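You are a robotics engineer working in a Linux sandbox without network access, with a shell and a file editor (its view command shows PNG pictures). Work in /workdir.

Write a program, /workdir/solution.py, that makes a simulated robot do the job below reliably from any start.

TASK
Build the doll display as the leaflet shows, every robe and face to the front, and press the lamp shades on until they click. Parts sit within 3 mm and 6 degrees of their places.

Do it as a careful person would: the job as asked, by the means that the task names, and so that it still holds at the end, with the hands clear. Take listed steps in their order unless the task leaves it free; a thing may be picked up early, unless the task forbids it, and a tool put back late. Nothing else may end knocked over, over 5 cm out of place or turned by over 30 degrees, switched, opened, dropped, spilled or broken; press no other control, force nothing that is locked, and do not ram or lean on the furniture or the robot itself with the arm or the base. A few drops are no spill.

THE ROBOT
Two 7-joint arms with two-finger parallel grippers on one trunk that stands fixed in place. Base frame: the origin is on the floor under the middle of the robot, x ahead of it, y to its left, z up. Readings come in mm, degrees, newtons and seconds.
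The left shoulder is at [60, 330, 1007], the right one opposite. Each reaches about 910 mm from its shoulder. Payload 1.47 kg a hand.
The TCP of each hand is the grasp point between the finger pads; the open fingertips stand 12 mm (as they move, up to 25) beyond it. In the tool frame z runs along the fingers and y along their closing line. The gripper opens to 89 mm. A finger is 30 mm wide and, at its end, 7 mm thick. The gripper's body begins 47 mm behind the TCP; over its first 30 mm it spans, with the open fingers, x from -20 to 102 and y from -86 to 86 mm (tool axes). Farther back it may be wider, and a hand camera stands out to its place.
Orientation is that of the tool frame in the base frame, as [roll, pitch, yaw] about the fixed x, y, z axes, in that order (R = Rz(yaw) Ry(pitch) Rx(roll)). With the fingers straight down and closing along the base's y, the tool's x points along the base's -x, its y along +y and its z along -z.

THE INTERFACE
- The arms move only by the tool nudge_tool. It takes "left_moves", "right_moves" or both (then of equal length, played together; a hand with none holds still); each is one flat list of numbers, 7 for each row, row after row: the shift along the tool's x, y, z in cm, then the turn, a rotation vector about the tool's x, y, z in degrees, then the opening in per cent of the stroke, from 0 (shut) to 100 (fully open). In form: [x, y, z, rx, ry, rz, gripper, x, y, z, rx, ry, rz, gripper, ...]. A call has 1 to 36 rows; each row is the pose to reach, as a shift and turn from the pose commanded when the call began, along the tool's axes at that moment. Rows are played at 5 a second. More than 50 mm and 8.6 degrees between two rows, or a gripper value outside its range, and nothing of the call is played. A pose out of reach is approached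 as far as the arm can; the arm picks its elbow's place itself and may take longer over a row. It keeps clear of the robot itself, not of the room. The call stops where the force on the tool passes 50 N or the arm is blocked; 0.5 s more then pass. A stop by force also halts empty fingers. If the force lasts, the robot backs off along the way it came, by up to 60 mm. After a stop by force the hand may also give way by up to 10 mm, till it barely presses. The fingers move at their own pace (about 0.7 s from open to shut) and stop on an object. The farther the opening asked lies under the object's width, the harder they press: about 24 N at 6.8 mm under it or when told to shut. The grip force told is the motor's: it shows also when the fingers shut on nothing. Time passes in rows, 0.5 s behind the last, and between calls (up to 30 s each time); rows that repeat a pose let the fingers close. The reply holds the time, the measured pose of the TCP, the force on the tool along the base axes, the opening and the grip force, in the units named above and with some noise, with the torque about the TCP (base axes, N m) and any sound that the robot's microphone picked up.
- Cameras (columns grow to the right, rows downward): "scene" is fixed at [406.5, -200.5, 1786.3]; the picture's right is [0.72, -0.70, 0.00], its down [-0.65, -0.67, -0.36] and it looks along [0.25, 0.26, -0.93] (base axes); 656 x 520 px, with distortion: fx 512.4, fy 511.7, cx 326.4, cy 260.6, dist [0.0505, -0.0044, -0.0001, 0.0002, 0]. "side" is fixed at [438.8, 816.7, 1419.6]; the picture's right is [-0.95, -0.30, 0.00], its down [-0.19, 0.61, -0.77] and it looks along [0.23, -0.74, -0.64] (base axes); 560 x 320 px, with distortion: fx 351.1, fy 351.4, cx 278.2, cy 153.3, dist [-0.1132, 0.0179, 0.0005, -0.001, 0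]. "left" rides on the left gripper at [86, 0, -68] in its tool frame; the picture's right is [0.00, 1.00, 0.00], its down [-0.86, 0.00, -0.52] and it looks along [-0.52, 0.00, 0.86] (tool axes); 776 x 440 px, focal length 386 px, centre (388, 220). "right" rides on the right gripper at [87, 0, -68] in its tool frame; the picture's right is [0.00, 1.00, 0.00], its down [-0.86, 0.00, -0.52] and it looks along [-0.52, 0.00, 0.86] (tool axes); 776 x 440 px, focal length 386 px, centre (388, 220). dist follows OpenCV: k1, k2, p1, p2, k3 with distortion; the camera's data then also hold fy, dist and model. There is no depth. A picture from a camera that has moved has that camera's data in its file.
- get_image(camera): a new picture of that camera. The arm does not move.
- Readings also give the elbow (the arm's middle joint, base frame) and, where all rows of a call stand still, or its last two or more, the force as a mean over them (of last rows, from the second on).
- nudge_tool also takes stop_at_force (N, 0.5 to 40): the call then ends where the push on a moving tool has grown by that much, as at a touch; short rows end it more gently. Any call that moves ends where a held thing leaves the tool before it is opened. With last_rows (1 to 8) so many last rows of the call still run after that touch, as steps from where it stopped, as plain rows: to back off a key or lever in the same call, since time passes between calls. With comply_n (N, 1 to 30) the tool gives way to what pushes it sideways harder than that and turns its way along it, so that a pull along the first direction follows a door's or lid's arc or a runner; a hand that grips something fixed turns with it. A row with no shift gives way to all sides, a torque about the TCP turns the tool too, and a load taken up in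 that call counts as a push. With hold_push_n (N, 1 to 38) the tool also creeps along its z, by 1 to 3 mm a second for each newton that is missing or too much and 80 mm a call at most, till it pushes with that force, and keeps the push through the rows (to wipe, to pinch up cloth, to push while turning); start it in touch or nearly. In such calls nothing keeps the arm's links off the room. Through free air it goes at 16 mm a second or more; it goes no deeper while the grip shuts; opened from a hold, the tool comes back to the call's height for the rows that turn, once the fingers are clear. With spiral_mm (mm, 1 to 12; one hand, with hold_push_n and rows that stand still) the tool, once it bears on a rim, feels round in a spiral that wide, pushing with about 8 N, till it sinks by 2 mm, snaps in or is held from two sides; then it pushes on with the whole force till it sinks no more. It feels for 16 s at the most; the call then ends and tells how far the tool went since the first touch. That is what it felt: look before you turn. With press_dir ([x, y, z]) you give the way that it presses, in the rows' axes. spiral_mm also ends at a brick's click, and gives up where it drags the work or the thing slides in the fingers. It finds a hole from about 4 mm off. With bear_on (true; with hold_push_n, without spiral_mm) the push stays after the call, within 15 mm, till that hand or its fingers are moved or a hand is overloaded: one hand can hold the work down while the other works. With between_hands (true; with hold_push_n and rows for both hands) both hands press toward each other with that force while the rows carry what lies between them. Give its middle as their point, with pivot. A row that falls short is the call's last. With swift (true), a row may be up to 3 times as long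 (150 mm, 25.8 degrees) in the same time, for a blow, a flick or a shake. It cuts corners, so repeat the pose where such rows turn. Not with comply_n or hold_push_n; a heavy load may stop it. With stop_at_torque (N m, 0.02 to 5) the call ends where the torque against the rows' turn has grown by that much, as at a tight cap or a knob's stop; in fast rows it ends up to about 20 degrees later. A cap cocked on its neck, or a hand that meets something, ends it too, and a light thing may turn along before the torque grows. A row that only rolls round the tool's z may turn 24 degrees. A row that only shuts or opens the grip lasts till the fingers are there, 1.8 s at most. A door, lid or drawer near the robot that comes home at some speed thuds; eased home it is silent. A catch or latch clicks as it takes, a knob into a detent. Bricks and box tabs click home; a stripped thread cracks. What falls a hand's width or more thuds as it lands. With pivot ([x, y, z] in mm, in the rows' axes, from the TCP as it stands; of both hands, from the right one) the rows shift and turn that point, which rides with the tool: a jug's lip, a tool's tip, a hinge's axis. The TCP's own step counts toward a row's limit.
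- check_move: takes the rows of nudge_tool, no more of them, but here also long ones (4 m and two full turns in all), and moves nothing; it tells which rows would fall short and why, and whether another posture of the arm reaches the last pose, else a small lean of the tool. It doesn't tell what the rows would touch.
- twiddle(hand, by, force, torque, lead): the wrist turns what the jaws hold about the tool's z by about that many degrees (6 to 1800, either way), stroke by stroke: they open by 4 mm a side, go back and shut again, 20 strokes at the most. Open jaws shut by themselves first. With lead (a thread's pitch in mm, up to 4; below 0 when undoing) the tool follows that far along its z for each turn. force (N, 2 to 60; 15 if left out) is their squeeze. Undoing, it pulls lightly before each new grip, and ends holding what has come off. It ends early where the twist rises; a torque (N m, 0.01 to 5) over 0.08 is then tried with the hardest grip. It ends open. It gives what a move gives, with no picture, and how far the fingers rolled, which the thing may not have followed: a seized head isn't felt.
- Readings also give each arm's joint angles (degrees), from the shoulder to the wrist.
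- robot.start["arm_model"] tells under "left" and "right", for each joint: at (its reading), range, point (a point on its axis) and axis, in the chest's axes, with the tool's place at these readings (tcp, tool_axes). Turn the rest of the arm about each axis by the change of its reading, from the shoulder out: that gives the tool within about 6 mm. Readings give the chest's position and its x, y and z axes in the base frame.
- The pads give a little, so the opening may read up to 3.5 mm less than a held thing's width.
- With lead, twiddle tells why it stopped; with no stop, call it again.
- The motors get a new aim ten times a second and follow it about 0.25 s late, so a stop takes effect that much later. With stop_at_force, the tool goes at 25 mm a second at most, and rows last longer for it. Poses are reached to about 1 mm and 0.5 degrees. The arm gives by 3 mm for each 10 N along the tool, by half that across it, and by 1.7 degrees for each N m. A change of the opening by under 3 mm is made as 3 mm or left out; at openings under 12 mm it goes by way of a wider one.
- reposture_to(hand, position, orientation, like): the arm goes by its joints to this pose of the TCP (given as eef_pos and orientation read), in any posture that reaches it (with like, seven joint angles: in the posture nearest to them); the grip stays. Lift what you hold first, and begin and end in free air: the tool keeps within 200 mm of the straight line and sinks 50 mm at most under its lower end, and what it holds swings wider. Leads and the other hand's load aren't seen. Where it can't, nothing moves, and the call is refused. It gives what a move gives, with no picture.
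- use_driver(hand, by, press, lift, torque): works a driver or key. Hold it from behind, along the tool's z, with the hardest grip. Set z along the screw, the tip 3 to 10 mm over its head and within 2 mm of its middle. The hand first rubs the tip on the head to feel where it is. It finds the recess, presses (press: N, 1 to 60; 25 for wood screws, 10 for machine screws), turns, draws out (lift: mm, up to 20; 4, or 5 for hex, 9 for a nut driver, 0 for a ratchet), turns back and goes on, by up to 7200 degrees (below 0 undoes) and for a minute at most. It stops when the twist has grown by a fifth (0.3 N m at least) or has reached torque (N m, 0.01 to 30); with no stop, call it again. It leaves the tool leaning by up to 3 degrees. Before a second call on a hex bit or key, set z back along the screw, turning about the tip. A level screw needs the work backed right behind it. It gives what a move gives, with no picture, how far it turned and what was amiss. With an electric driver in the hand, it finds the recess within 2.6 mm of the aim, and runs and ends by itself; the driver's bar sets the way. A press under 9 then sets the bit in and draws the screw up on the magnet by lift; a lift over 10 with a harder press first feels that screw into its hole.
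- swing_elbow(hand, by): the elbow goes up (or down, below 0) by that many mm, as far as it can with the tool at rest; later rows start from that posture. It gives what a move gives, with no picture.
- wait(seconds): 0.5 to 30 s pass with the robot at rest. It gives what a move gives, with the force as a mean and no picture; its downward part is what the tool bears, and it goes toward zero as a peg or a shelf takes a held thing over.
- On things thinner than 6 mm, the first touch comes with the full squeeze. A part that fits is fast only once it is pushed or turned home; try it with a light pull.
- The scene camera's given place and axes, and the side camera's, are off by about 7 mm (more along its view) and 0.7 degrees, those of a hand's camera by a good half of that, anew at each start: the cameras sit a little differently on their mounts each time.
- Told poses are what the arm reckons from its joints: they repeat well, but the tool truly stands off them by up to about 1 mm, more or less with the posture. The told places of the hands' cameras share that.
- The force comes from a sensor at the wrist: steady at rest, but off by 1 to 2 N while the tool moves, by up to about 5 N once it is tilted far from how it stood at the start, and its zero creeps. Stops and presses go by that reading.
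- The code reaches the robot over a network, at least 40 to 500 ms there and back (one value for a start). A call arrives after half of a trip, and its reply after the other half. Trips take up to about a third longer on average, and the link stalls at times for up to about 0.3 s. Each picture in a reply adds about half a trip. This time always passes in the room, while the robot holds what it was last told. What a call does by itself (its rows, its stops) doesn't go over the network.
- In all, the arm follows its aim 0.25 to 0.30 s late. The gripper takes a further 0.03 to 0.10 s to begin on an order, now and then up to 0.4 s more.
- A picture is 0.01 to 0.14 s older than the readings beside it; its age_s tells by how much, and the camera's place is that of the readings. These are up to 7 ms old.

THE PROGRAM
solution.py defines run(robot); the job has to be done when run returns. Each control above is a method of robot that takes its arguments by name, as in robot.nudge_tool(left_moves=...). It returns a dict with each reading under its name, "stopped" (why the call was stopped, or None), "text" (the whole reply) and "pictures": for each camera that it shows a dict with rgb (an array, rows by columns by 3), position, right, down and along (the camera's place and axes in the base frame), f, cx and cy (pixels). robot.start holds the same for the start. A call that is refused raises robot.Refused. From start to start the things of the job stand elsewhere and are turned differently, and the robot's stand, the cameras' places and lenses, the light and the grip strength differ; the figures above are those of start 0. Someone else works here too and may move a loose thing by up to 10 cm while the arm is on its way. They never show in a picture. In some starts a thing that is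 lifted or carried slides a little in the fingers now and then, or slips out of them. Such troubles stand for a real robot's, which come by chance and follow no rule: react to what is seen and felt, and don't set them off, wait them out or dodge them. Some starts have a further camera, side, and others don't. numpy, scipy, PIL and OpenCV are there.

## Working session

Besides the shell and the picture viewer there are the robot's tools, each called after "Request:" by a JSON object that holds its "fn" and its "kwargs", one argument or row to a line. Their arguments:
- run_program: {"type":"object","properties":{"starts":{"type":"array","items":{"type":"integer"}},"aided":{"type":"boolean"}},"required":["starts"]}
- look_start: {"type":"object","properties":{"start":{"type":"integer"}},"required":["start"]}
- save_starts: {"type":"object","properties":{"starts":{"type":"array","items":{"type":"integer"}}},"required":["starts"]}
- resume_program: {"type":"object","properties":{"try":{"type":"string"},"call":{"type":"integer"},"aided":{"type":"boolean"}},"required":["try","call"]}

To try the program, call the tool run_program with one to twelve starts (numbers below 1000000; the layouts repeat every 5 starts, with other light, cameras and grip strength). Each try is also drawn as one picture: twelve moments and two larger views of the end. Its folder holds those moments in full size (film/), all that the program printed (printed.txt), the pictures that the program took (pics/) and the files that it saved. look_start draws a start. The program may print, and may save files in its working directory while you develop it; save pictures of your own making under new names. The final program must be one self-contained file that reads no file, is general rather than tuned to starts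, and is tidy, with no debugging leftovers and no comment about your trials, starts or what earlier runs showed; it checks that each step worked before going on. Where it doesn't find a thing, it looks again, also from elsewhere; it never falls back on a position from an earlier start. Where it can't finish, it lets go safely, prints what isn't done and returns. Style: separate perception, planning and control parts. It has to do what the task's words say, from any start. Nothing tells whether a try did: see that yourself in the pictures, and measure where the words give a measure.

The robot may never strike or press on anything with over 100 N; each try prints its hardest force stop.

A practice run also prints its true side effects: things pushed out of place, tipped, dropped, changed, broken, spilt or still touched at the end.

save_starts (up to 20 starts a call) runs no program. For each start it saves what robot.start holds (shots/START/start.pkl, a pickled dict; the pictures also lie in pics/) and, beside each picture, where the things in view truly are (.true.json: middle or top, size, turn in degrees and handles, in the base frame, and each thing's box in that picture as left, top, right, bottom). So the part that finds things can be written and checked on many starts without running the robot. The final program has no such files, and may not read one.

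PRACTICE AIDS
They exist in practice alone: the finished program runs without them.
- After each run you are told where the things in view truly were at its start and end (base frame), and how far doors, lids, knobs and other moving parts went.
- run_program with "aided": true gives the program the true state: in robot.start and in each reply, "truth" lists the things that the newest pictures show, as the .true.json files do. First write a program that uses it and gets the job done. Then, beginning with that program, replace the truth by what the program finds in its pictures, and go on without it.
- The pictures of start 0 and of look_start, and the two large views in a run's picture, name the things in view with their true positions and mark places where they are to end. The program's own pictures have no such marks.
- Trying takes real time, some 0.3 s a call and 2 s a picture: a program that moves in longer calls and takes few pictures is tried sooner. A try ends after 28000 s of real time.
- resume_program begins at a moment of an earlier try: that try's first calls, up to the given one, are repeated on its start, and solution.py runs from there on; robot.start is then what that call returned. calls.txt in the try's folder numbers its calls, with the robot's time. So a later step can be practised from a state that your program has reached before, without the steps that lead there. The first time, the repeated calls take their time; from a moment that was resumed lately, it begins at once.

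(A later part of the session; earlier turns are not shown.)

```bash
cd /workdir; ls; wc -l src/*.py; ls runs | tail -20
```

```text
dev
pics
runs
shots
solution.py
src
src_036
start0
   80 src/0_head.py
  143 src/1_solids.py
  221 src/2_kit.py
  419 src/3_fit.py
  229 src/4_scene.py
  300 src/5_plan.py
  453 src/6_control.py
 1845 total
032_start42
033_start37
034_start40
035_start37
036_start43
036_start44
036_start45
036_start46
036_start47
036_start48
036_start49
036_start50
036_start51
036_start52
037_start53
037_start54
037_start55
037_start56
037_start57
037_start58
```

```bash
cd /workdir; cat src/3_fit.py
```

```text
# ------------------------------------------------------------------------------------------------ perception

# Each paint's looks beside the table's grey: (red - green) and (blue - green) over brightness, and log brightness.
SWATCHES = [('grey', 0, 0, 0), ('grey', 0, 0, -0.35), ('black', 0.05, -0.02, -0.8), ('black', 0.1, -0.08, -1.4),
            ('white', 0.03, -0.01, 0.4), ('white', 0.07, -0.07, 0.15), ('red', 0.68, 0.02, 0), ('red', 0.62, 0, -0.7),
            ('red', 0.42, 0, 0.25), ('pink', 0.38, 0.11, 0.2), ('pink', 0.33, 0.1, -0.25), ('wood', 0.24, -0.22, 0.05),
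            ('wood', 0.28, -0.24, -0.55), ('gold', 0.28, -0.44, -0.3), ('gold', 0.2, -0.45, 0.25), ('yellow', 0.21, -0.64, 0.1),
            ('blue', -0.15, 0.45, -0.5), ('purple', 0.25, 0.52, -0.3), ('green', -0.42, -0.3, -0.5)]
PAINTS = sorted({paint for paint, *_ in SWATCHES})
UNSEEN = len(PAINTS)
EXPLAINED = UNSEEN + 1  # added to the number of a paint that a known thing accounts for
FAR = 865  # the leaflet stands beyond this


def in_workspace(points):
    """Whether points lie over the part of the table that the arms can work on."""
    return np.all((points[..., :2] > (485, -560)) & (points[..., :2] < (FAR, 660)), axis=-1)


def widened(mask):
    return cv2.dilate(mask.astype(np.uint8), np.ones((5, 5), np.uint8)) > 0


class View:
    """A hand camera's picture. The camera's axes are x right, y down and z along; the fingers ride in front of it."""

    def __init__(self, picture, tool, mount, width):
        self.picture, self.tool, self.mount, self.width = picture, tool, mount, width
        self.rgb = np.asarray(picture['rgb'], np.float32)
        self.f, self.centre = picture['f'], np.array([picture['cx'], picture['cy']]) - 0.5
        self.size = np.array(self.rgb.shape[1::-1])
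        self.camera, self.riders = tool @ mount, [(fingers_shape(round(width, 1)), tool)]

    def remounted(self, mount):
        return View(self.picture, self.tool, mount, self.width)

    def shows(self, point, border=0):
        return (point - self.camera.p) @ self.camera.R[:, 2] > 20 and self.contains(self.project(point), border)

    def project(self, points):
        local = (points - self.camera.p) @ self.camera.R
        return self.centre + self.f * local[..., :2] / np.maximum(local[..., 2:], 1.)

    def at_height(self, pixels, z):
        flat = (pixels - self.centre) / self.f
        rays = np.c_[flat, np.ones(len(flat))] @ self.camera.R.T
        return self.camera.p + rays * ((z - self.camera.p[2]) / np.minimum(rays[:, 2], -1e-3))[:, None]

    def contains(self, pixels, border=3):
        return np.all((pixels > border) & (pixels < self.size - 1 - border), axis=-1)

    def sample(self, pixels):
        grid = pixels.astype(np.float32)
        return cv2.remap(self.rgb, grid[..., 0], grid[..., 1], cv2.INTER_LINEAR, borderMode=cv2.BORDER_REPLICATE)

    def layers(self, bodies):
        """The number of the uppermost solid at each pixel, from 1 on, and the solids with their shapes in this order."""
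        pieces = sorted(((pose(solid.points), solid, shape) for shape, pose in bodies for solid in shape.solids),
                        key=lambda piece: piece[0][:, 2].max())
        image = np.zeros(self.rgb.shape[:2], np.uint16)
        for number, (points, _, _) in enumerate(pieces, 1):
            cv2.fillConvexPoly(image, cv2.convexHull(self.project(points).clip(-9999, 9999).astype(np.int32)), number)
        return image, [piece[1:] for piece in pieces]

    @cached_property
    def paints(self):
        """Each pixel's paint, judged against the grey of the table. The wooden floor counts as grey."""
        pixels = np.mgrid[4:self.size[0]:8, 4:self.size[1]:8].reshape(2, -1).T
        colours = self.rgb[pixels[:, 1], pixels[:, 0]]
        plain = (np.ptp(colours, axis=1) < 0.25 * colours.max(1)) & (colours.max(1) > 90)
        table = plain & in_workspace(self.at_height(pixels, TABLE))
        grey = np.median(colours[table], axis=0) if table.sum() > 30 else np.full(3, 140.)
        relative = (cv2.blur(self.rgb, (3, 3)) + 2) / grey.astype(np.float32)
        red, green, blue = cv2.split(relative)
        bright = np.maximum(np.maximum(red, green), blue)
        warm, cool, level = (red - green) / bright, (blue - green) / bright, np.log(bright)
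        nearest = np.argmin([(warm - w) ** 2 + (cool - c) ** 2 + 0.1 * (level - l) ** 2 for _, w, c, l in SWATCHES], axis=0)
        paints = np.array([PAINTS.index(paint) for paint, *_ in SWATCHES], np.uint8)[nearest]
        wood = np.argwhere(paints == PAINTS.index('wood'))
        paints[tuple(wood[~in_workspace(self.at_height(wood[:, ::-1], TABLE))].T)] = PAINTS.index('grey')
        paints[widened(self.layers(self.riders)[0] > 0)] = UNSEEN
        return paints

    def paint_at(self, paints, points):
        pixels = self.project(points)
        inside = self.contains(pixels, 0)
        u, v = np.moveaxis(np.rint(pixels * inside[..., None]).astype(int), -1, 0)
        return np.where(inside, paints[v, u], UNSEEN)

    def explained(self, bodies):
        """The paints, with those marked that the given shapes account for."""
        paints, (layers, pieces) = self.paints.copy(), self.layers(bodies)
        for index, paint in enumerate(PAINTS):
            shows = np.array([False] + [paint == solid.paint or (paint == 'white' and bool(shape.white)) for solid, shape in pieces])
            paints[widened(shows[layers]) & (self.paints == index)] += EXPLAINED
        return paints


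def likeness(shape, places, turns, views, images):
    """For each pose, how well the paints in the views agree with the shape's and end at its outline (1 at best)."""
    points, normals, paints = shape.spots
    credit = np.tile(0.4 * np.isin(np.arange(EXPLAINED + len(PAINTS)), paints), (len(points), 1))
    credit[np.arange(len(points)), paints] = 1
    points, normals = points @ turns.transpose(0, 2, 1) + places[:, None], normals @ turns.transpose(0, 2, 1)
    total = seen = 0
    for view, image in zip(views, images):
        if not view.contains(view.project(places), -100).any():
            continue
        facing = np.einsum('hnc,hc->hn', normals, unit(view.camera.p - points[:, 0]))
        found, around = (view.paint_at(image, points + margin * normals) for margin in (0, min(9, 0.2 * shape.radius)))
        rim, facing = np.abs(facing) < 0.3, np.maximum(facing, 0)
        spill = np.sum(rim * (around == paints), axis=1) / (rim.sum(1) + 1)
        weight = facing * (found != UNSEEN) / facing.sum(1, keepdims=True)
        total = total + np.sum(weight * (credit[np.arange(len(paints)), found] - 0.7 * spill[:, None]), axis=1)
        seen = seen + np.sum(weight * np.where(found == paints + EXPLAINED, 0.15, 1), axis=1)
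    return total / np.maximum(seen, 0.6)


def spread(pixels, spacing):
    """Even samples along a polyline, as (segment, share of it); those at its sharp corners are left out."""
    steps = np.diff(pixels, axis=0)
    lengths = np.linalg.norm(steps, axis=1)
    ends = np.r_[0, np.cumsum(lengths)]
    at = np.arange(spacing / 2, min(ends[-1], 6000), spacing)
    segment, before, after = (np.clip(np.searchsorted(ends, at + d) - 1, 0, len(steps) - 1) for d in (0, -1.5, 1.5))
    smooth = np.sum(unit(steps[before]) * unit(steps[after]), axis=1) > 0.6
    return segment[smooth], ((at - ends[segment]) / np.maximum(lengths[segment], 1e-9))[smooth]


class Outline:
    """The edges of a shape that a view should show: points on the shape, outward normals in the picture, tones."""

    def __init__(self, shape, pose, view, blockers=(), spacing=3.):
        rows, first, eye = [np.zeros((0, 9))], 0, view.camera.p
        everywhere = pose(shape.points)
        for index, piece in enumerate(shape.solids + shape.marks):
            start, first = first, first + len(piece.points)
            points = everywhere[start:first]
            if piece.tone is None or ((points - eye) @ view.camera.R[:, 2]).min() < 10:
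                continue
            pixels = view.project(points)
            if isinstance(piece, Solid):
                order = cv2.convexHull(pixels.astype(np.float32), clockwise=True, returnPoints=False)[:, 0]
                order, facing = np.r_[order, order[0]], np.ones(len(points), bool)
            else:
                order = np.arange(len(points))
                facing = np.sum(piece.normals @ pose.R.T * unit(eye - points), axis=1) > piece.grazing
                if not facing.any():
                    continue
            segment, share = spread(pixels[order], spacing)
            a, b = order[segment], order[segment + 1]
            way = unit(pixels[b] - pixels[a])
            rows.append(np.c_[start + a, start + b, share, -way[:, 1], way[:, 0], np.full(len(a), index),
                              np.tile(piece.tone, (len(a), 1))][facing[a]])
        rows = np.concatenate(rows)
        a, b, share = rows[:, 0].astype(int), rows[:, 1].astype(int), rows[:, 2:3]
        points = shape.points[a] * (1 - share) + shape.points[b] * share
        world = pose(points)
        seen = view.contains(view.project(world))
        seen[seen] &= ~shape.hides(pose, eye, world[seen], -0.8, rows[seen, 5].astype(int))
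        for other, other_pose in list(blockers) + [rider for rider in view.riders if rider[0] is not shape]:
            seen[seen] &= ~other.hides(other_pose, eye, world[seen], 0.8)
        self.view, self.points, self.rows = view, points[seen], rows[seen]
        self.normals, self.tones = rows[seen, 3:5], rows[seen, 6:]
        self.allowance = max(1., shape.roughness * view.f / np.linalg.norm(pose(shape.centre) - eye))  # pixels that an edge may be off

    def across(self, pose):
        """Where the points fall, in pixels along their normals."""
        return np.sum(self.view.project(pose(self.points)) * self.normals, axis=1)

    def edge_strength(self, pose, reach):
        """How strong an edge of the right tone lies at each half pixel along each normal."""
        offsets = np.arange(-reach, reach + 0.01, 0.5)
        lines = self.view.project(pose(self.points))[:, None] + offsets[:, None] * self.normals[:, None]
        sideways = self.normals[:, None, ::-1] * [1, -1]
        colours = sum(self.view.sample(lines + k * sideways) for k in (-1, 0, 1)) / 3
        inward = -2 * gaussian_filter1d(colours, 1.2, axis=1, order=1)
        size = np.linalg.norm(inward, axis=2)
        toned = np.einsum('nsc,nc->ns', inward, self.tones)
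        return np.where(self.tones.any(1)[:, None], np.clip(2.5 * toned, 0, size), size)


def nearest_edges(strength, reach, width):
    """Offset (px) and strength of the most telling edge on each search line."""
    offsets = np.arange(-reach, reach + 0.01, 0.5)
    before, here, after = strength[:, :-2], strength[:, 1:-1], strength[:, 2:]
    merit = np.where((here > before) & (here >= after), here / (here + 12) * np.exp(-(offsets[1:-1] / width) ** 2 / 2), 0)
    best = merit.argmax(1)[:, None]
    before, here, after = (np.take_along_axis(v, best, 1)[:, 0] for v in (before, here, after))
    shift = np.clip(0.25 * (before - after) / np.minimum(before - 2 * here + after, -1e-6), -0.25, 0.25)
    return offsets[best[:, 0] + 1] + shift, np.where(merit.max(1) > 0, here, 0)


class Fit:
    """The pose at which a shape's edges lie on those in the views.

    slack is how far the guess may be off, along and about the given axes, with turns about a point of the shape.
    count is the number of edge samples that were met. score is their share, or less if few of them fix one direction.
    """

    def __init__(self, shape, guess, views, slack, blockers=(), axes=np.eye(3), pivot=None):
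        self.guess, self.slack, self.axes, self.blockers = guess, np.array(slack, float), axes, blockers
        self.sights = [(shape, view) for view in views]
        self.pivot = guess(shape.centre if pivot is None else pivot)
        self.state = np.zeros(len(slack))
        for breadth in (1., 0.25):
            self.search(breadth)
        for width in (2., 1.2, 0.7):
            self.refine(width)

    @property
    def pose(self):
        return self.pose_at(self.state)

    def pose_at(self, state):
        move = state * self.slack
        return self.guess.turned(self.axes @ move[3:6], self.pivot).shifted(self.axes @ move[:3])

    def sighted_at(self, state):
        """The pose to be drawn in each view."""
        return [self.pose_at(state)] * len(self.sights)

    def linearise(self, spacing):
        """The outlines with their poses, and how their samples move with the state."""
        steps = np.r_[np.zeros((1, len(self.state))), 1e-3 * np.eye(len(self.state))]
        outlines, slopes = [], [np.zeros((0, len(self.state)))]
        for (shape, view), poses in zip(self.sights, zip(*(self.sighted_at(self.state + step) for step in steps))):
            outline = Outline(shape, poses[0], view, self.blockers, spacing * max(1., shape.radius / 70))
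            if len(outline.points):
                places = np.array([outline.across(pose) for pose in poses])
                outlines.append((outline, poses[0]))
                slopes.append(1e3 * (places[1:] - places[0]).T)
        return outlines, np.concatenate(slopes)

    def search(self, breadth):
        """A random search over the slack that narrows in on the best overlap with strong edges."""
        outlines, slopes = self.linearise(4.5)
        if not outlines:
            return
        extent = breadth * np.percentile(np.linalg.norm(slopes, axis=1), 90)
        reach = int(np.clip(1.5 * extent + 3, 4, 90))
        strength = np.concatenate([outline.edge_strength(pose, reach) for outline, pose in outlines])
        strength = (strength / (strength + 12)).astype(np.float32)
        strength[:, [0, -1]] = 0
        random, lines = np.random.default_rng(0), np.arange(len(strength))
        tries, scatter = np.zeros((1, 6)), 0.7 * breadth
        for count in (1500, 600, 600, 600):
            tries = np.r_[tries, random.choice(tries, count) + scatter * random.normal(size=(count, 6))]
            blur = max(1., 0.25 * extent * scatter / breadth)
            table = gaussian_filter1d(maximum_filter1d(strength, 2 * int(blur) + 1, axis=1), blur, axis=1)
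            columns = np.clip(np.rint(2 * (tries @ slopes.T + reach)), 0, 4 * reach).astype(int)
            merit = table[lines, columns].mean(1) - 0.004 * np.sum((tries + self.state) ** 2, axis=1)
            tries, scatter = tries[np.argsort(-merit)[:20]], 0.35 * scatter
        self.state = self.state + tries[0]

    def refine(self, width):
        """A robust least-squares step onto the edges within about width pixels."""
        self.outlines, slopes = self.linearise(3.)
        self.score = self.count = 0
        if not self.outlines:
            return
        strength = np.concatenate([outline.edge_strength(pose, 6) for outline, pose in self.outlines])
        offsets, strength = nearest_edges(strength, 6, 1.5 * width)
        step = np.zeros(len(self.state))
        for _ in range(5):
            weights = strength ** 2 / (strength ** 2 + 100) / (1 + ((offsets - slopes @ step) / width) ** 2) ** 2
            normal = slopes.T @ (weights[:, None] * slopes) + np.eye(len(step))
            step = np.linalg.solve(normal, slopes.T @ (weights * offsets) - self.state)
        self.state = self.state + step
        self.judge(offsets - slopes @ step, strength, slopes[:, :3] / self.slack[:3])

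    def judge(self, misses, strength, shifts):
        """Sets the score. The arm's poses are a little off, so each of many views may be off as a whole."""
        met, ends = [], np.cumsum([len(outline.points) for outline, _ in self.outlines])[:-1]
        for (outline, _), miss, edge in zip(self.outlines, np.split(misses, ends), np.split(strength > 4, ends)):
            if len(self.sights) > 2:
                normals = outline.normals * (edge / (1 + (miss / 2) ** 2))[:, None]
                drift = np.linalg.solve(normals.T @ outline.normals + 5 * np.eye(2), normals.T @ miss)
                miss = miss - outline.normals @ drift.clip(-1.5, 1.5)
            met.append(edge & (np.abs(miss) < outline.allowance))
        met, floor = np.concatenate(met), 0.01 * np.sum(shifts ** 2) * np.eye(3)
        weakest = eigvalsh(shifts[met].T @ shifts[met] + met.mean() * floor, shifts.T @ shifts + floor)[0]
        self.score, self.count = min(met.mean(), weakest + 0.35), int(met.sum())


def simplest_fit(shape, guess, views, slack, *details):
    """Like Fit, but a thing is taken to have shifted or turned much only where that explains the views better."""
    best, found = -1, None
    for shifted, turned in (0.12, 0.12), (1, 0.12), (0.12, 1), (1, 1), (3.5, 3.5):
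        cost = 0.025 * (shifted + turned)
        if 0.97 - cost > best:
            fit = Fit(shape, guess, views, np.repeat([shifted, turned], 3) * slack, *details)
            if fit.score - cost > best:
                best, found = fit.score - cost, fit
    return found


class MountFit(Fit):
    """A camera's mount, refined on its own fingers and on a thing that it saw from several places."""

    def __init__(self, hand_view, shape, guess, views):
        self.guess, self.pivot, self.axes, self.blockers = guess, guess.p, np.eye(3), ()
        self.slack, self.state = np.array([4, 4, 4, 0.1, 0.1, 1, 2, 2, 2, 0.5, 0.5, 0.5]), np.zeros(12)
        self.sights = [(hand_view.riders[0][0], hand_view)] * 3 + [(shape, view) for view in views]
        for width in (3., 2., 2., 1.2, 0.7, 0.7):
            self.refine(width)
        self.mount = hand_view.camera @ self.error(self.state)

    def error(self, state):
        move = (state * self.slack)[6:]
        return Pose(move[:3], rotation('xyz', *move[3:]))

    def sighted_at(self, state):
        back, poses = self.error(state).inverse(), [Pose()] * 3 + [self.pose_at(state)] * (len(self.sights) - 3)
        return [view.camera @ back @ view.camera.inverse() @ pose for (_, view), pose in zip(self.sights, poses)]


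def fingers_view(views):
    """A view in the tool frame in which the background of several pictures is washed out, and the mount that fits it."""
    picture = dict(views[0].picture, rgb=np.percentile([view.rgb for view in views], 75, axis=0))
    view = View(picture, Pose(), views[0].mount, views[0].width)
    for slack in (7, 2):
        seen = Fit(view.riders[0][0], Pose(), [view], [slack] * 3 + [0.5] * 3, pivot=view.camera.p).pose
        view = view.remounted(seen.inverse() @ view.camera)
    return view


def best_spin(shape, pose, views, blockers):
    """The pose turned about its own axis so that the shape's edges agree best with the views."""
    def merit(turned):
        outlines = [Outline(shape, turned, view, blockers, 2.) for view in views]
        strength = np.concatenate([[]] + [o.edge_strength(turned, 2)[:, 2:-2].max(1) for o in outlines if len(o.points)])
        return np.sum(strength / (strength + 15) - 0.4)
    best = max((pose @ Pose.upright((0, 0, 0), spin) for spin in range(0, 360, 8)), key=merit)
    return best if merit(best) > merit(pose) + 4 else pose


class Terrain:
    """How high the things stand, as maps that leave more and more room round them."""
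    CELL, CORNER, SIZE = 1.5, np.array([330, -720]), np.array([440, 980])
    MARGINS = (0, 1, 2, 4, 8)  # cells

    def __init__(self, bodies):
        heights = np.full(self.SIZE, TABLE, np.float32)
        for shape, pose in bodies:
            for solid in shape.solids:
                patch = tuple(slice(along.min() - 1, along.max() + 2) for along in self.cells(pose(solid.points)))
                x, y = np.mgrid[patch] * self.CELL + self.CORNER[:, None, None]
                enter, leave = solid.crossing(pose.inverse()(np.dstack([x, y, 0 * x])), pose.R[2], 0.75)
                heights[patch] = np.maximum(heights[patch], np.where(enter < leave, leave - 0.75, 0))
        self.maps = [cv2.dilate(heights, cv2.getStructuringElement(cv2.MORPH_ELLIPSE, (2 * m + 1,) * 2)) for m in self.MARGINS]

    def cells(self, points):
        cells = np.clip(np.rint((points[..., :2] - self.CORNER) / self.CELL).astype(np.int32), 1, self.SIZE - 2)
        return cells[..., 0], cells[..., 1]

    def height(self, points):
        return self.maps[0][self.cells(points)]

    def room(self, clouds):
        """How many of the margins each cloud of points keeps. Its lowest points may come close to what is under them."""
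        cells, z = self.cells(clouds), clouds[..., 2]
        allowance = 0.3 + 0.4 * (z - z.min(-1, keepdims=True))
        return sum(np.all(z - np.minimum(allowance, 0.3 + margin * self.CELL) > heights[cells], axis=-1)
                   for margin, heights in zip(self.MARGINS, self.maps))

    def lift(self, clouds):
        """How far each cloud of points has to rise to be well clear."""
        return np.max(self.maps[-1][self.cells(clouds)] + 12 - clouds[..., 2], axis=-1)

    def admits(self, cloud):
        return self.lift(cloud) < 6


def seeds(shape, views, images, ground, lying, last, random):
    """Tries that put a spot of the shape where the views agree on its paint, more of them near where it last was.

    A try is x and y of the middle, heading, lean and spin.
    """
    points, _, paints = shape.spots
    cells = np.mgrid[488:FAR:4, -556:660:4].reshape(2, -1).T
    places = np.c_[cells, ground.height(cells) + (10 if lying else shape.centre[2])]
    found = np.array([view.paint_at(image, places) for view, image in zip(views, images)])
    nearness = 1 if last is None else 1 / (1 + np.sum((cells - last.p[:2]) ** 2, axis=1) / 120 ** 2)
    tries = []
    for paint in np.unique(paints):
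        votes = nearness * (np.sum(found == paint, axis=0) / (np.sum(found != UNSEEN, axis=0) + 0.5)) ** 3 + 1e-12
        count = int(300 + 2000 * np.mean(paints == paint))
        angles = random.uniform(0, 360, (count, 3)) * [1, 0.5 * lying, lying]
        spots = np.einsum('nij,nj->ni', rotation('ZYZ', *angles.T), random.choice(points[paints == paint], count) - shape.centre)
        tries.append(np.c_[random.choice(cells, count, p=votes / votes.sum()) - 0.7 * spots[:, :2], angles])
    return np.concatenate(tries)


def propose(shape, views, known, ground, lying, last):
    """Likely poses of a shape that rests on the ground, upright or lying in any way; best first."""
    random, images = np.random.default_rng(0), [view.explained(known) for view in views]
    tries = seeds(shape, views, images, ground, lying, last, random)
    scatter = np.array([0.4 * shape.radius] * 2 + [40, 25 * lying, 60 * lying])
    corners, count = shape.points[ConvexHull(shape.points).vertices], 8 if lying else 3
    corners = corners[::1 + len(corners) // 100] - shape.centre
    for _ in range(6):
        turns = rotation('ZYZ', *tries[:, 2:].T)
        hulls = corners @ turns.transpose(0, 2, 1)
        places = np.c_[tries[:, :2], np.max(ground.height(hulls[..., :2] + tries[:, None, :2]) - hulls[..., 2], axis=1)] - turns @ shape.centre
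        merit = likeness(shape, places, turns, views, images) * in_workspace(tries)
        order, leaders = np.argsort(-merit), []
        while len(order) and len(leaders) < count + 2:
            near = np.linalg.norm(tries[order, :2] - tries[order[0], :2], axis=1) < min(shape.radius, 30)
            near &= turns[order, :, 2] @ turns[order[0], :, 2] > 0.75
            leaders.append(order[near][:6])
            order = order[~near]
        best = [(merit[group[0]], Pose(places[group[0]], turns[group[0]])) for group in leaders]
        tries = tries[np.concatenate(leaders)]
        tries = np.r_[tries, random.choice(tries, 200 * count) + scatter * random.normal(size=(200 * count, 5))]
        scatter = 0.55 * scatter
    return [pose for merit, pose in best[:count] if merit > 0.3]
```

```bash
cd /workdir; cat src/4_scene.py; cat src/0_head.py
```

```text
def located(base, local):
    """The pose in the room of one that is given relative to a base."""
    return local if base is None else base.pose @ local


class Thing:
    """A thing in the room. Its pose is kept relative to its base: a thing that bears it, an arm, or None for the floor."""

    def __init__(self, name, kind, holder=None, support=None, seat=None):
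        self.name, self.kind, self.shape = name, kind, kind.shape
        self.holder, self.support, self.seat = holder, support, seat
        self.base, self.local, self.seated, self.clicked = None, None, False, False
        self.origin = None  # the base and the pose on it from which it was last lifted

    @property
    def known(self):
        return self.local is not None and (not isinstance(self.base, Thing) or self.base.known)

    @property
    def held(self):
        return self.base is not None and not isinstance(self.base, Thing)

    @property
    def pose(self):
        return located(self.base, self.local)

    @property
    def top(self):
        return self.pose(self.shape.points)[:, 2].max()

    @property
    def root(self):
        return self.base.root if isinstance(self.base, Thing) else self

    @property
    def home(self):
        """Where the leaflet wants it. It faces halfway between its support's front and the display's."""
        base, front = self.support.pose, self.support.root.pose.yaw
        return Pose.upright(base(self.seat), front + wrap(base.yaw - front) / 2 * (self.support.kind.symmetry == 1))

    @property
    def turn(self):
        """How far it is turned from the leaflet's way."""
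        return 0 if self.kind.symmetry == SPINS else wrap(self.pose.yaw - self.home.yaw, 360 / self.kind.symmetry)

    @property
    def entered(self):
        """Whether it sticks in its seat, all the way or not."""
        if not (self.known and self.support and self.base is self.support):
            return False
        off = self.local.p - self.seat
        return np.hypot(*off[:2]) < 3 and off[2] < self.kind.entry - 3 and self.pose.tilt < 10

    @property
    def done(self):
        fast = self.clicked or self.kind is not SHADE
        return self.entered and self.seated and fast and abs(self.turn) < 3 and self.pose.tilt < UPRIGHT

    def put(self, pose, base):
        self.base, self.local, self.seated = base, pose if base is None else base.pose.inverse() @ pose, False

    def seat_near(self, pose):
        """The nearest place at which it could stand properly on its base."""
        if self.base is None:
            return np.array([*pose.p[:2], TABLE])
        seats = [self.seat] if self.base is self.support else [hole.p for hole in self.base.kind.holes]
        return min(self.base.pose(seats), key=lambda seat: np.linalg.norm(seat - pose.p))

    def seen_at(self, pose):
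        """Takes a measured pose. If it stands properly its height is known, and what bears it must have moved along."""
        self.put(pose, self.base)
        if self.held or pose.tilt > 3 + self.kind.play:
            return
        off = pose.p - self.seat_near(pose)
        if abs(off[2]) > 3.5 or np.hypot(*off[:2]) > 8:
            return
        tip = np.clip(-np.degrees(pose.R[2, 0]), -self.kind.play, self.kind.play)
        pose = Pose(pose.p, rotation('ZY', pose.yaw, tip))
        if self.base:
            period = 360 / self.kind.symmetry
            turn = wrap(pose.yaw - self.base.pose.yaw, period)
            if self.base is self.support:
                pose = pose @ Pose.upright((0, 0, 0), self.base.pose.yaw + turn - pose.yaw)
            root = self.root
            root.local = root.local.shifted(off * (1, 1, 0)).turned(turn * (self.kind is STEP) * UP, pose.p)
        self.put(pose.shifted(-off[2] * UP), self.base)
        self.seated = True

    def rests_on(self, other):
        return isinstance(self.base, Thing) and (self.base is other or self.base.rests_on(other))


class Scene:
    """Where the things are, as far as the pictures have shown."""
    # The share of its edges that a thing has to show: where it is expected, elsewhere, and to end a search.
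    FAIR, GOOD, SURE = 0.5, 0.6, 0.7

    def __init__(self):
        self.things = {name: Thing(name, kind) for name, kind in FIXTURES.items()}
        holes = {name: iter(kind.holes) for name, kind in FIXTURES.items()}
        for name, kind, holder, support, seat in LEAFLET:
            thing = self.things[name] = Thing(name, kind, self.things.get(holder), self.things[support], seat)
            if holder:
                thing.base, thing.local = thing.holder, next(holes[holder])
        self.dais, self.parts = self.things['dais'], [self.things[name] for name, *_ in LEAFLET]

    def bodies(self, without=None, bearing=True):
        """The shapes and poses of the known things at rest, less one of them and, unless bearing, what it bears."""
        return [(thing.shape, thing.pose) for thing in self.things.values()
                if thing.known and not thing.root.held and thing is not without and (bearing or not thing.rests_on(without))]

    def held_by(self, arm):
        return next((thing for thing in self.parts if thing.base is arm), None)

    def free_holes(self, thing):
        """The poses in a thing's holder at which no other thing stands."""
        taken = [other.pose.p for other in self.parts if other.known and other.base is thing.holder and other is not thing]
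        holes = [thing.holder.pose @ hole for hole in thing.holder.kind.holes]
        return [hole for hole in holes if all(np.linalg.norm(p - hole.p) > 15 for p in taken)]

    def stack(self, thing):
        """A thing and all that it bears."""
        return [other for other in self.things.values() if other is thing or (other.known and other.rests_on(thing))]

    def load(self, thing, pose=Pose()):
        """A thing's shape and those of all that it bears, each with its pose."""
        return [(thing.shape, pose)] + [body for other in self.things.values() if other.base is thing and other.local
                                        for body in self.load(other, pose @ other.local)]

    @staticmethod
    def best_views(shape, pose, views, count=4):
        """The nearest views that have a shape at this pose in sight, all from the same hand."""
        middle = pose(shape.centre)
        views = [view for view in views if view.shows(middle, -0.7 * shape.radius if shape.radius > 45 else 5)]
        views.sort(key=lambda view: np.linalg.norm(view.camera.p - middle))
        mount = max((view.mount for view in views), key=[view.mount for view in views[:count]].count, default=None)
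        return [view for view in views if view.mount is mount][:count]

    def fit(self, thing, shape, guess, views, reach=3., rise=1., lean=0.05, method=Fit):
        """A pose near a guess: within about reach sideways, rise upward and lean in degrees."""
        turn = min(10., np.degrees(reach / shape.radius))
        if guess.tilt > 8:
            return method(shape, guess, views, [reach] * 3 + [turn, turn, 3 * turn], self.bodies(thing), guess.R)
        slack = [reach, reach, rise, lean, max(lean, thing.kind.play), turn]
        return method(shape, guess, views, slack, self.bodies(thing), guess.R, (0, 0, 0))

    def accept(self, thing, fit, least=FAIR):
        shown = fit.score > least and fit.count >= 20
        if shown:
            thing.seen_at(fit.pose)
        return shown

    def track(self, thing, views, least=FAIR, **slack):
        """Corrects a thing's pose by the views; tells whether they show it there."""
        return self.accept(thing, self.fit(thing, thing.shape, thing.pose, views, method=simplest_fit, **slack), least)

    def track_held(self, thing, view):
        """The same for a thing in the fingers. It may slide down in them, but it can't come nearer to the camera."""
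        pivot = thing.pose.inverse()(view.tool.p + 8 * view.tool.R[:, 2]) * UP
        lean = 4 if thing.shape.radius < 45 else 1
        slack = [3, 1, 3, lean, 1.5 * lean, lean]
        before = thing.pose(pivot)
        shown = self.accept(thing, simplest_fit(thing.shape, thing.pose, [view], slack, (), view.tool.R, pivot))
        away = unit(before - view.camera.p)
        thing.put(thing.pose.shifted(max(0, (before - thing.pose(pivot)) @ away) * away), thing.base)
        return shown

    def respin(self, thing, views):
        """Finds out anew which way a small thing faces."""
        if thing.kind.symmetry < SPINS and thing.shape.radius < 45:
            thing.seen_at(best_spin(thing.shape, thing.pose, views, self.bodies(thing)))

    def merit(self, thing, shape, pose, reach, views):
        """How well the views agree with a shape near a guess (0 to 1), and the pose at which they do."""
        views = self.best_views(shape, pose, views)
        if not views:
            return 0, pose
        pose = self.fit(thing, shape, pose, views, reach).pose
        if shape.marks and shape.radius < 45:
            pose = best_spin(shape, pose, views[:3], self.bodies(thing))
        fit = self.fit(thing, shape, pose, views, reach / 3)
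        return fit.score * min(1., fit.count / 30), fit.pose

    def guesses(self, thing, shape, last, views):
        """Groups of (pose, base) at which a thing may be, each with how far it may be off; the likelier groups first."""
        if last:
            yield [last], 2.5
        if thing.holder and thing.holder.known:
            yield [(hole, thing.holder) for hole in self.free_holes(thing)] + [(thing.home, thing.support)] * bool(thing.origin), 2.5
        known, rough = self.bodies(thing), 4 + shape.radius / 15
        ground = Terrain(known if thing.support else [])
        variants = [Pose.upright((0, 0, 0), 180)] if thing.support is None else [Pose((0, y, 0)) for y in (-25, 25) if thing.kind is STEP]
        poses = [] if thing.holder else propose(shape, views, known, ground, False, last and last[0])
        yield [(pose @ variant, None) for pose in poses for variant in [Pose()] + variants], rough
        if thing.support:
            yield [(pose, None) for pose in propose(shape, views, known, ground, True, last and last[0])], rough

    def find(self, thing, views):
        """Looks for a thing where it was, then all over the views; tells whether it was found."""
        load = self.load(thing)
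        shape = assembly(load) if len(load) > 1 else thing.shape
        if thing.known and not self.best_views(shape, thing.pose, views):
            return False
        last, thing.local = (thing.pose, thing.base) if thing.known else None, None
        found = [(self.GOOD, None, None)]
        for group, reach in self.guesses(thing, shape, last, views):
            found += [(*self.merit(thing, shape, pose, reach, views), base) for pose, base in group]
            merit, pose, base = max(found, key=lambda entry: entry[0])
            if merit > self.SURE:
                break
        if pose:
            thing.base = base
            thing.seen_at(pose)
        elif last:
            thing.put(*last)
        return pose is not None

    def confirm(self, thing, views):
        """Tells whether a thing clearly still stands where it stood. Its pose changes no more than the views demand."""
        views = self.best_views(thing.shape, thing.pose, views) if thing.seated else []
        if views:
            self.respin(thing, views[:3])
        return bool(views) and self.track(thing, views, self.SURE, reach=2.)

    def update(self, views):
        """Brings the things in sight up to date, but for the parts that are done."""
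        for thing in self.things.values():
            if not (thing.root.held or thing.done or self.confirm(thing, views)):
                self.find(thing, views)
"""Builds the doll display of the leaflet with two arms and their hand cameras.

Lengths are in mm and angles in degrees. A thing's frame has its origin under its middle, x to its back,
y to the left as seen from the front, and z up.
"""
from collections import Counter
from contextlib import suppress
from dataclasses import dataclass
from functools import cached_property, lru_cache
from itertools import product

import cv2
import numpy as np
from scipy.linalg import eigvalsh
from scipy.ndimage import gaussian_filter1d, maximum_filter1d
from scipy.spatial import ConvexHull
from scipy.spatial.transform import Rotation

# ------------------------------------------------------------------------------------------------ geometry

UP = np.array([0., 0., 1.])


def unit(v):
    v = np.asarray(v, float)
    return v / np.maximum(np.linalg.norm(v, axis=-1, keepdims=True), 1e-9)


def wrap(angle, period=360.):
    return (angle + period / 2) % period - period / 2


def rotation(axes, *angles):
    """Rotation matrices for angles (numbers or arrays) about the named axes, as scipy names them."""
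    return Rotation.from_euler(axes, np.stack(np.broadcast_arrays(*angles), axis=-1), degrees=True).as_matrix()


class Pose:
    """A place and a rotation. a @ b chains two poses; a(points) maps points."""

    def __init__(self, p=(0, 0, 0), R=None):
        self.p = np.array(p, float)
        self.R = np.eye(3) if R is None else np.array(R, float)

    @staticmethod
    def upright(p, yaw=0.):
        return Pose(p, rotation('xyz', 0, 0, yaw))

    def __matmul__(self, other):
        return Pose(self(other.p), self.R @ other.R)

    def __call__(self, points):
        return np.asarray(points, float) @ self.R.T + self.p

    def inverse(self):
        return Pose(-self.R.T @ self.p, self.R.T)

    def shifted(self, by):
        return Pose(self.p + by, self.R)

    def turned(self, rotvec, about):
        """This pose after a turn (a rotation vector in the outer axes) about a point."""
        turn = Rotation.from_rotvec(np.array(rotvec, float), degrees=True).as_matrix()
        return Pose(about + turn @ (self.p - about), turn @ self.R)

    def turn_to(self, other):
        return Rotation.from_matrix(other.R @ self.R.T).as_rotvec(degrees=True)

    def toward(self, other, share):
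        return self.turned(share * self.turn_to(other), self.p).shifted(share * (other.p - self.p))

    @property
    def yaw(self):
        return np.degrees(np.arctan2(self.R[1, 0] - self.R[0, 1], self.R[0, 0] + self.R[1, 1]))

    @property
    def tilt(self):
        return np.degrees(np.arccos(np.clip(self.R[2, 2], -1, 1)))
```

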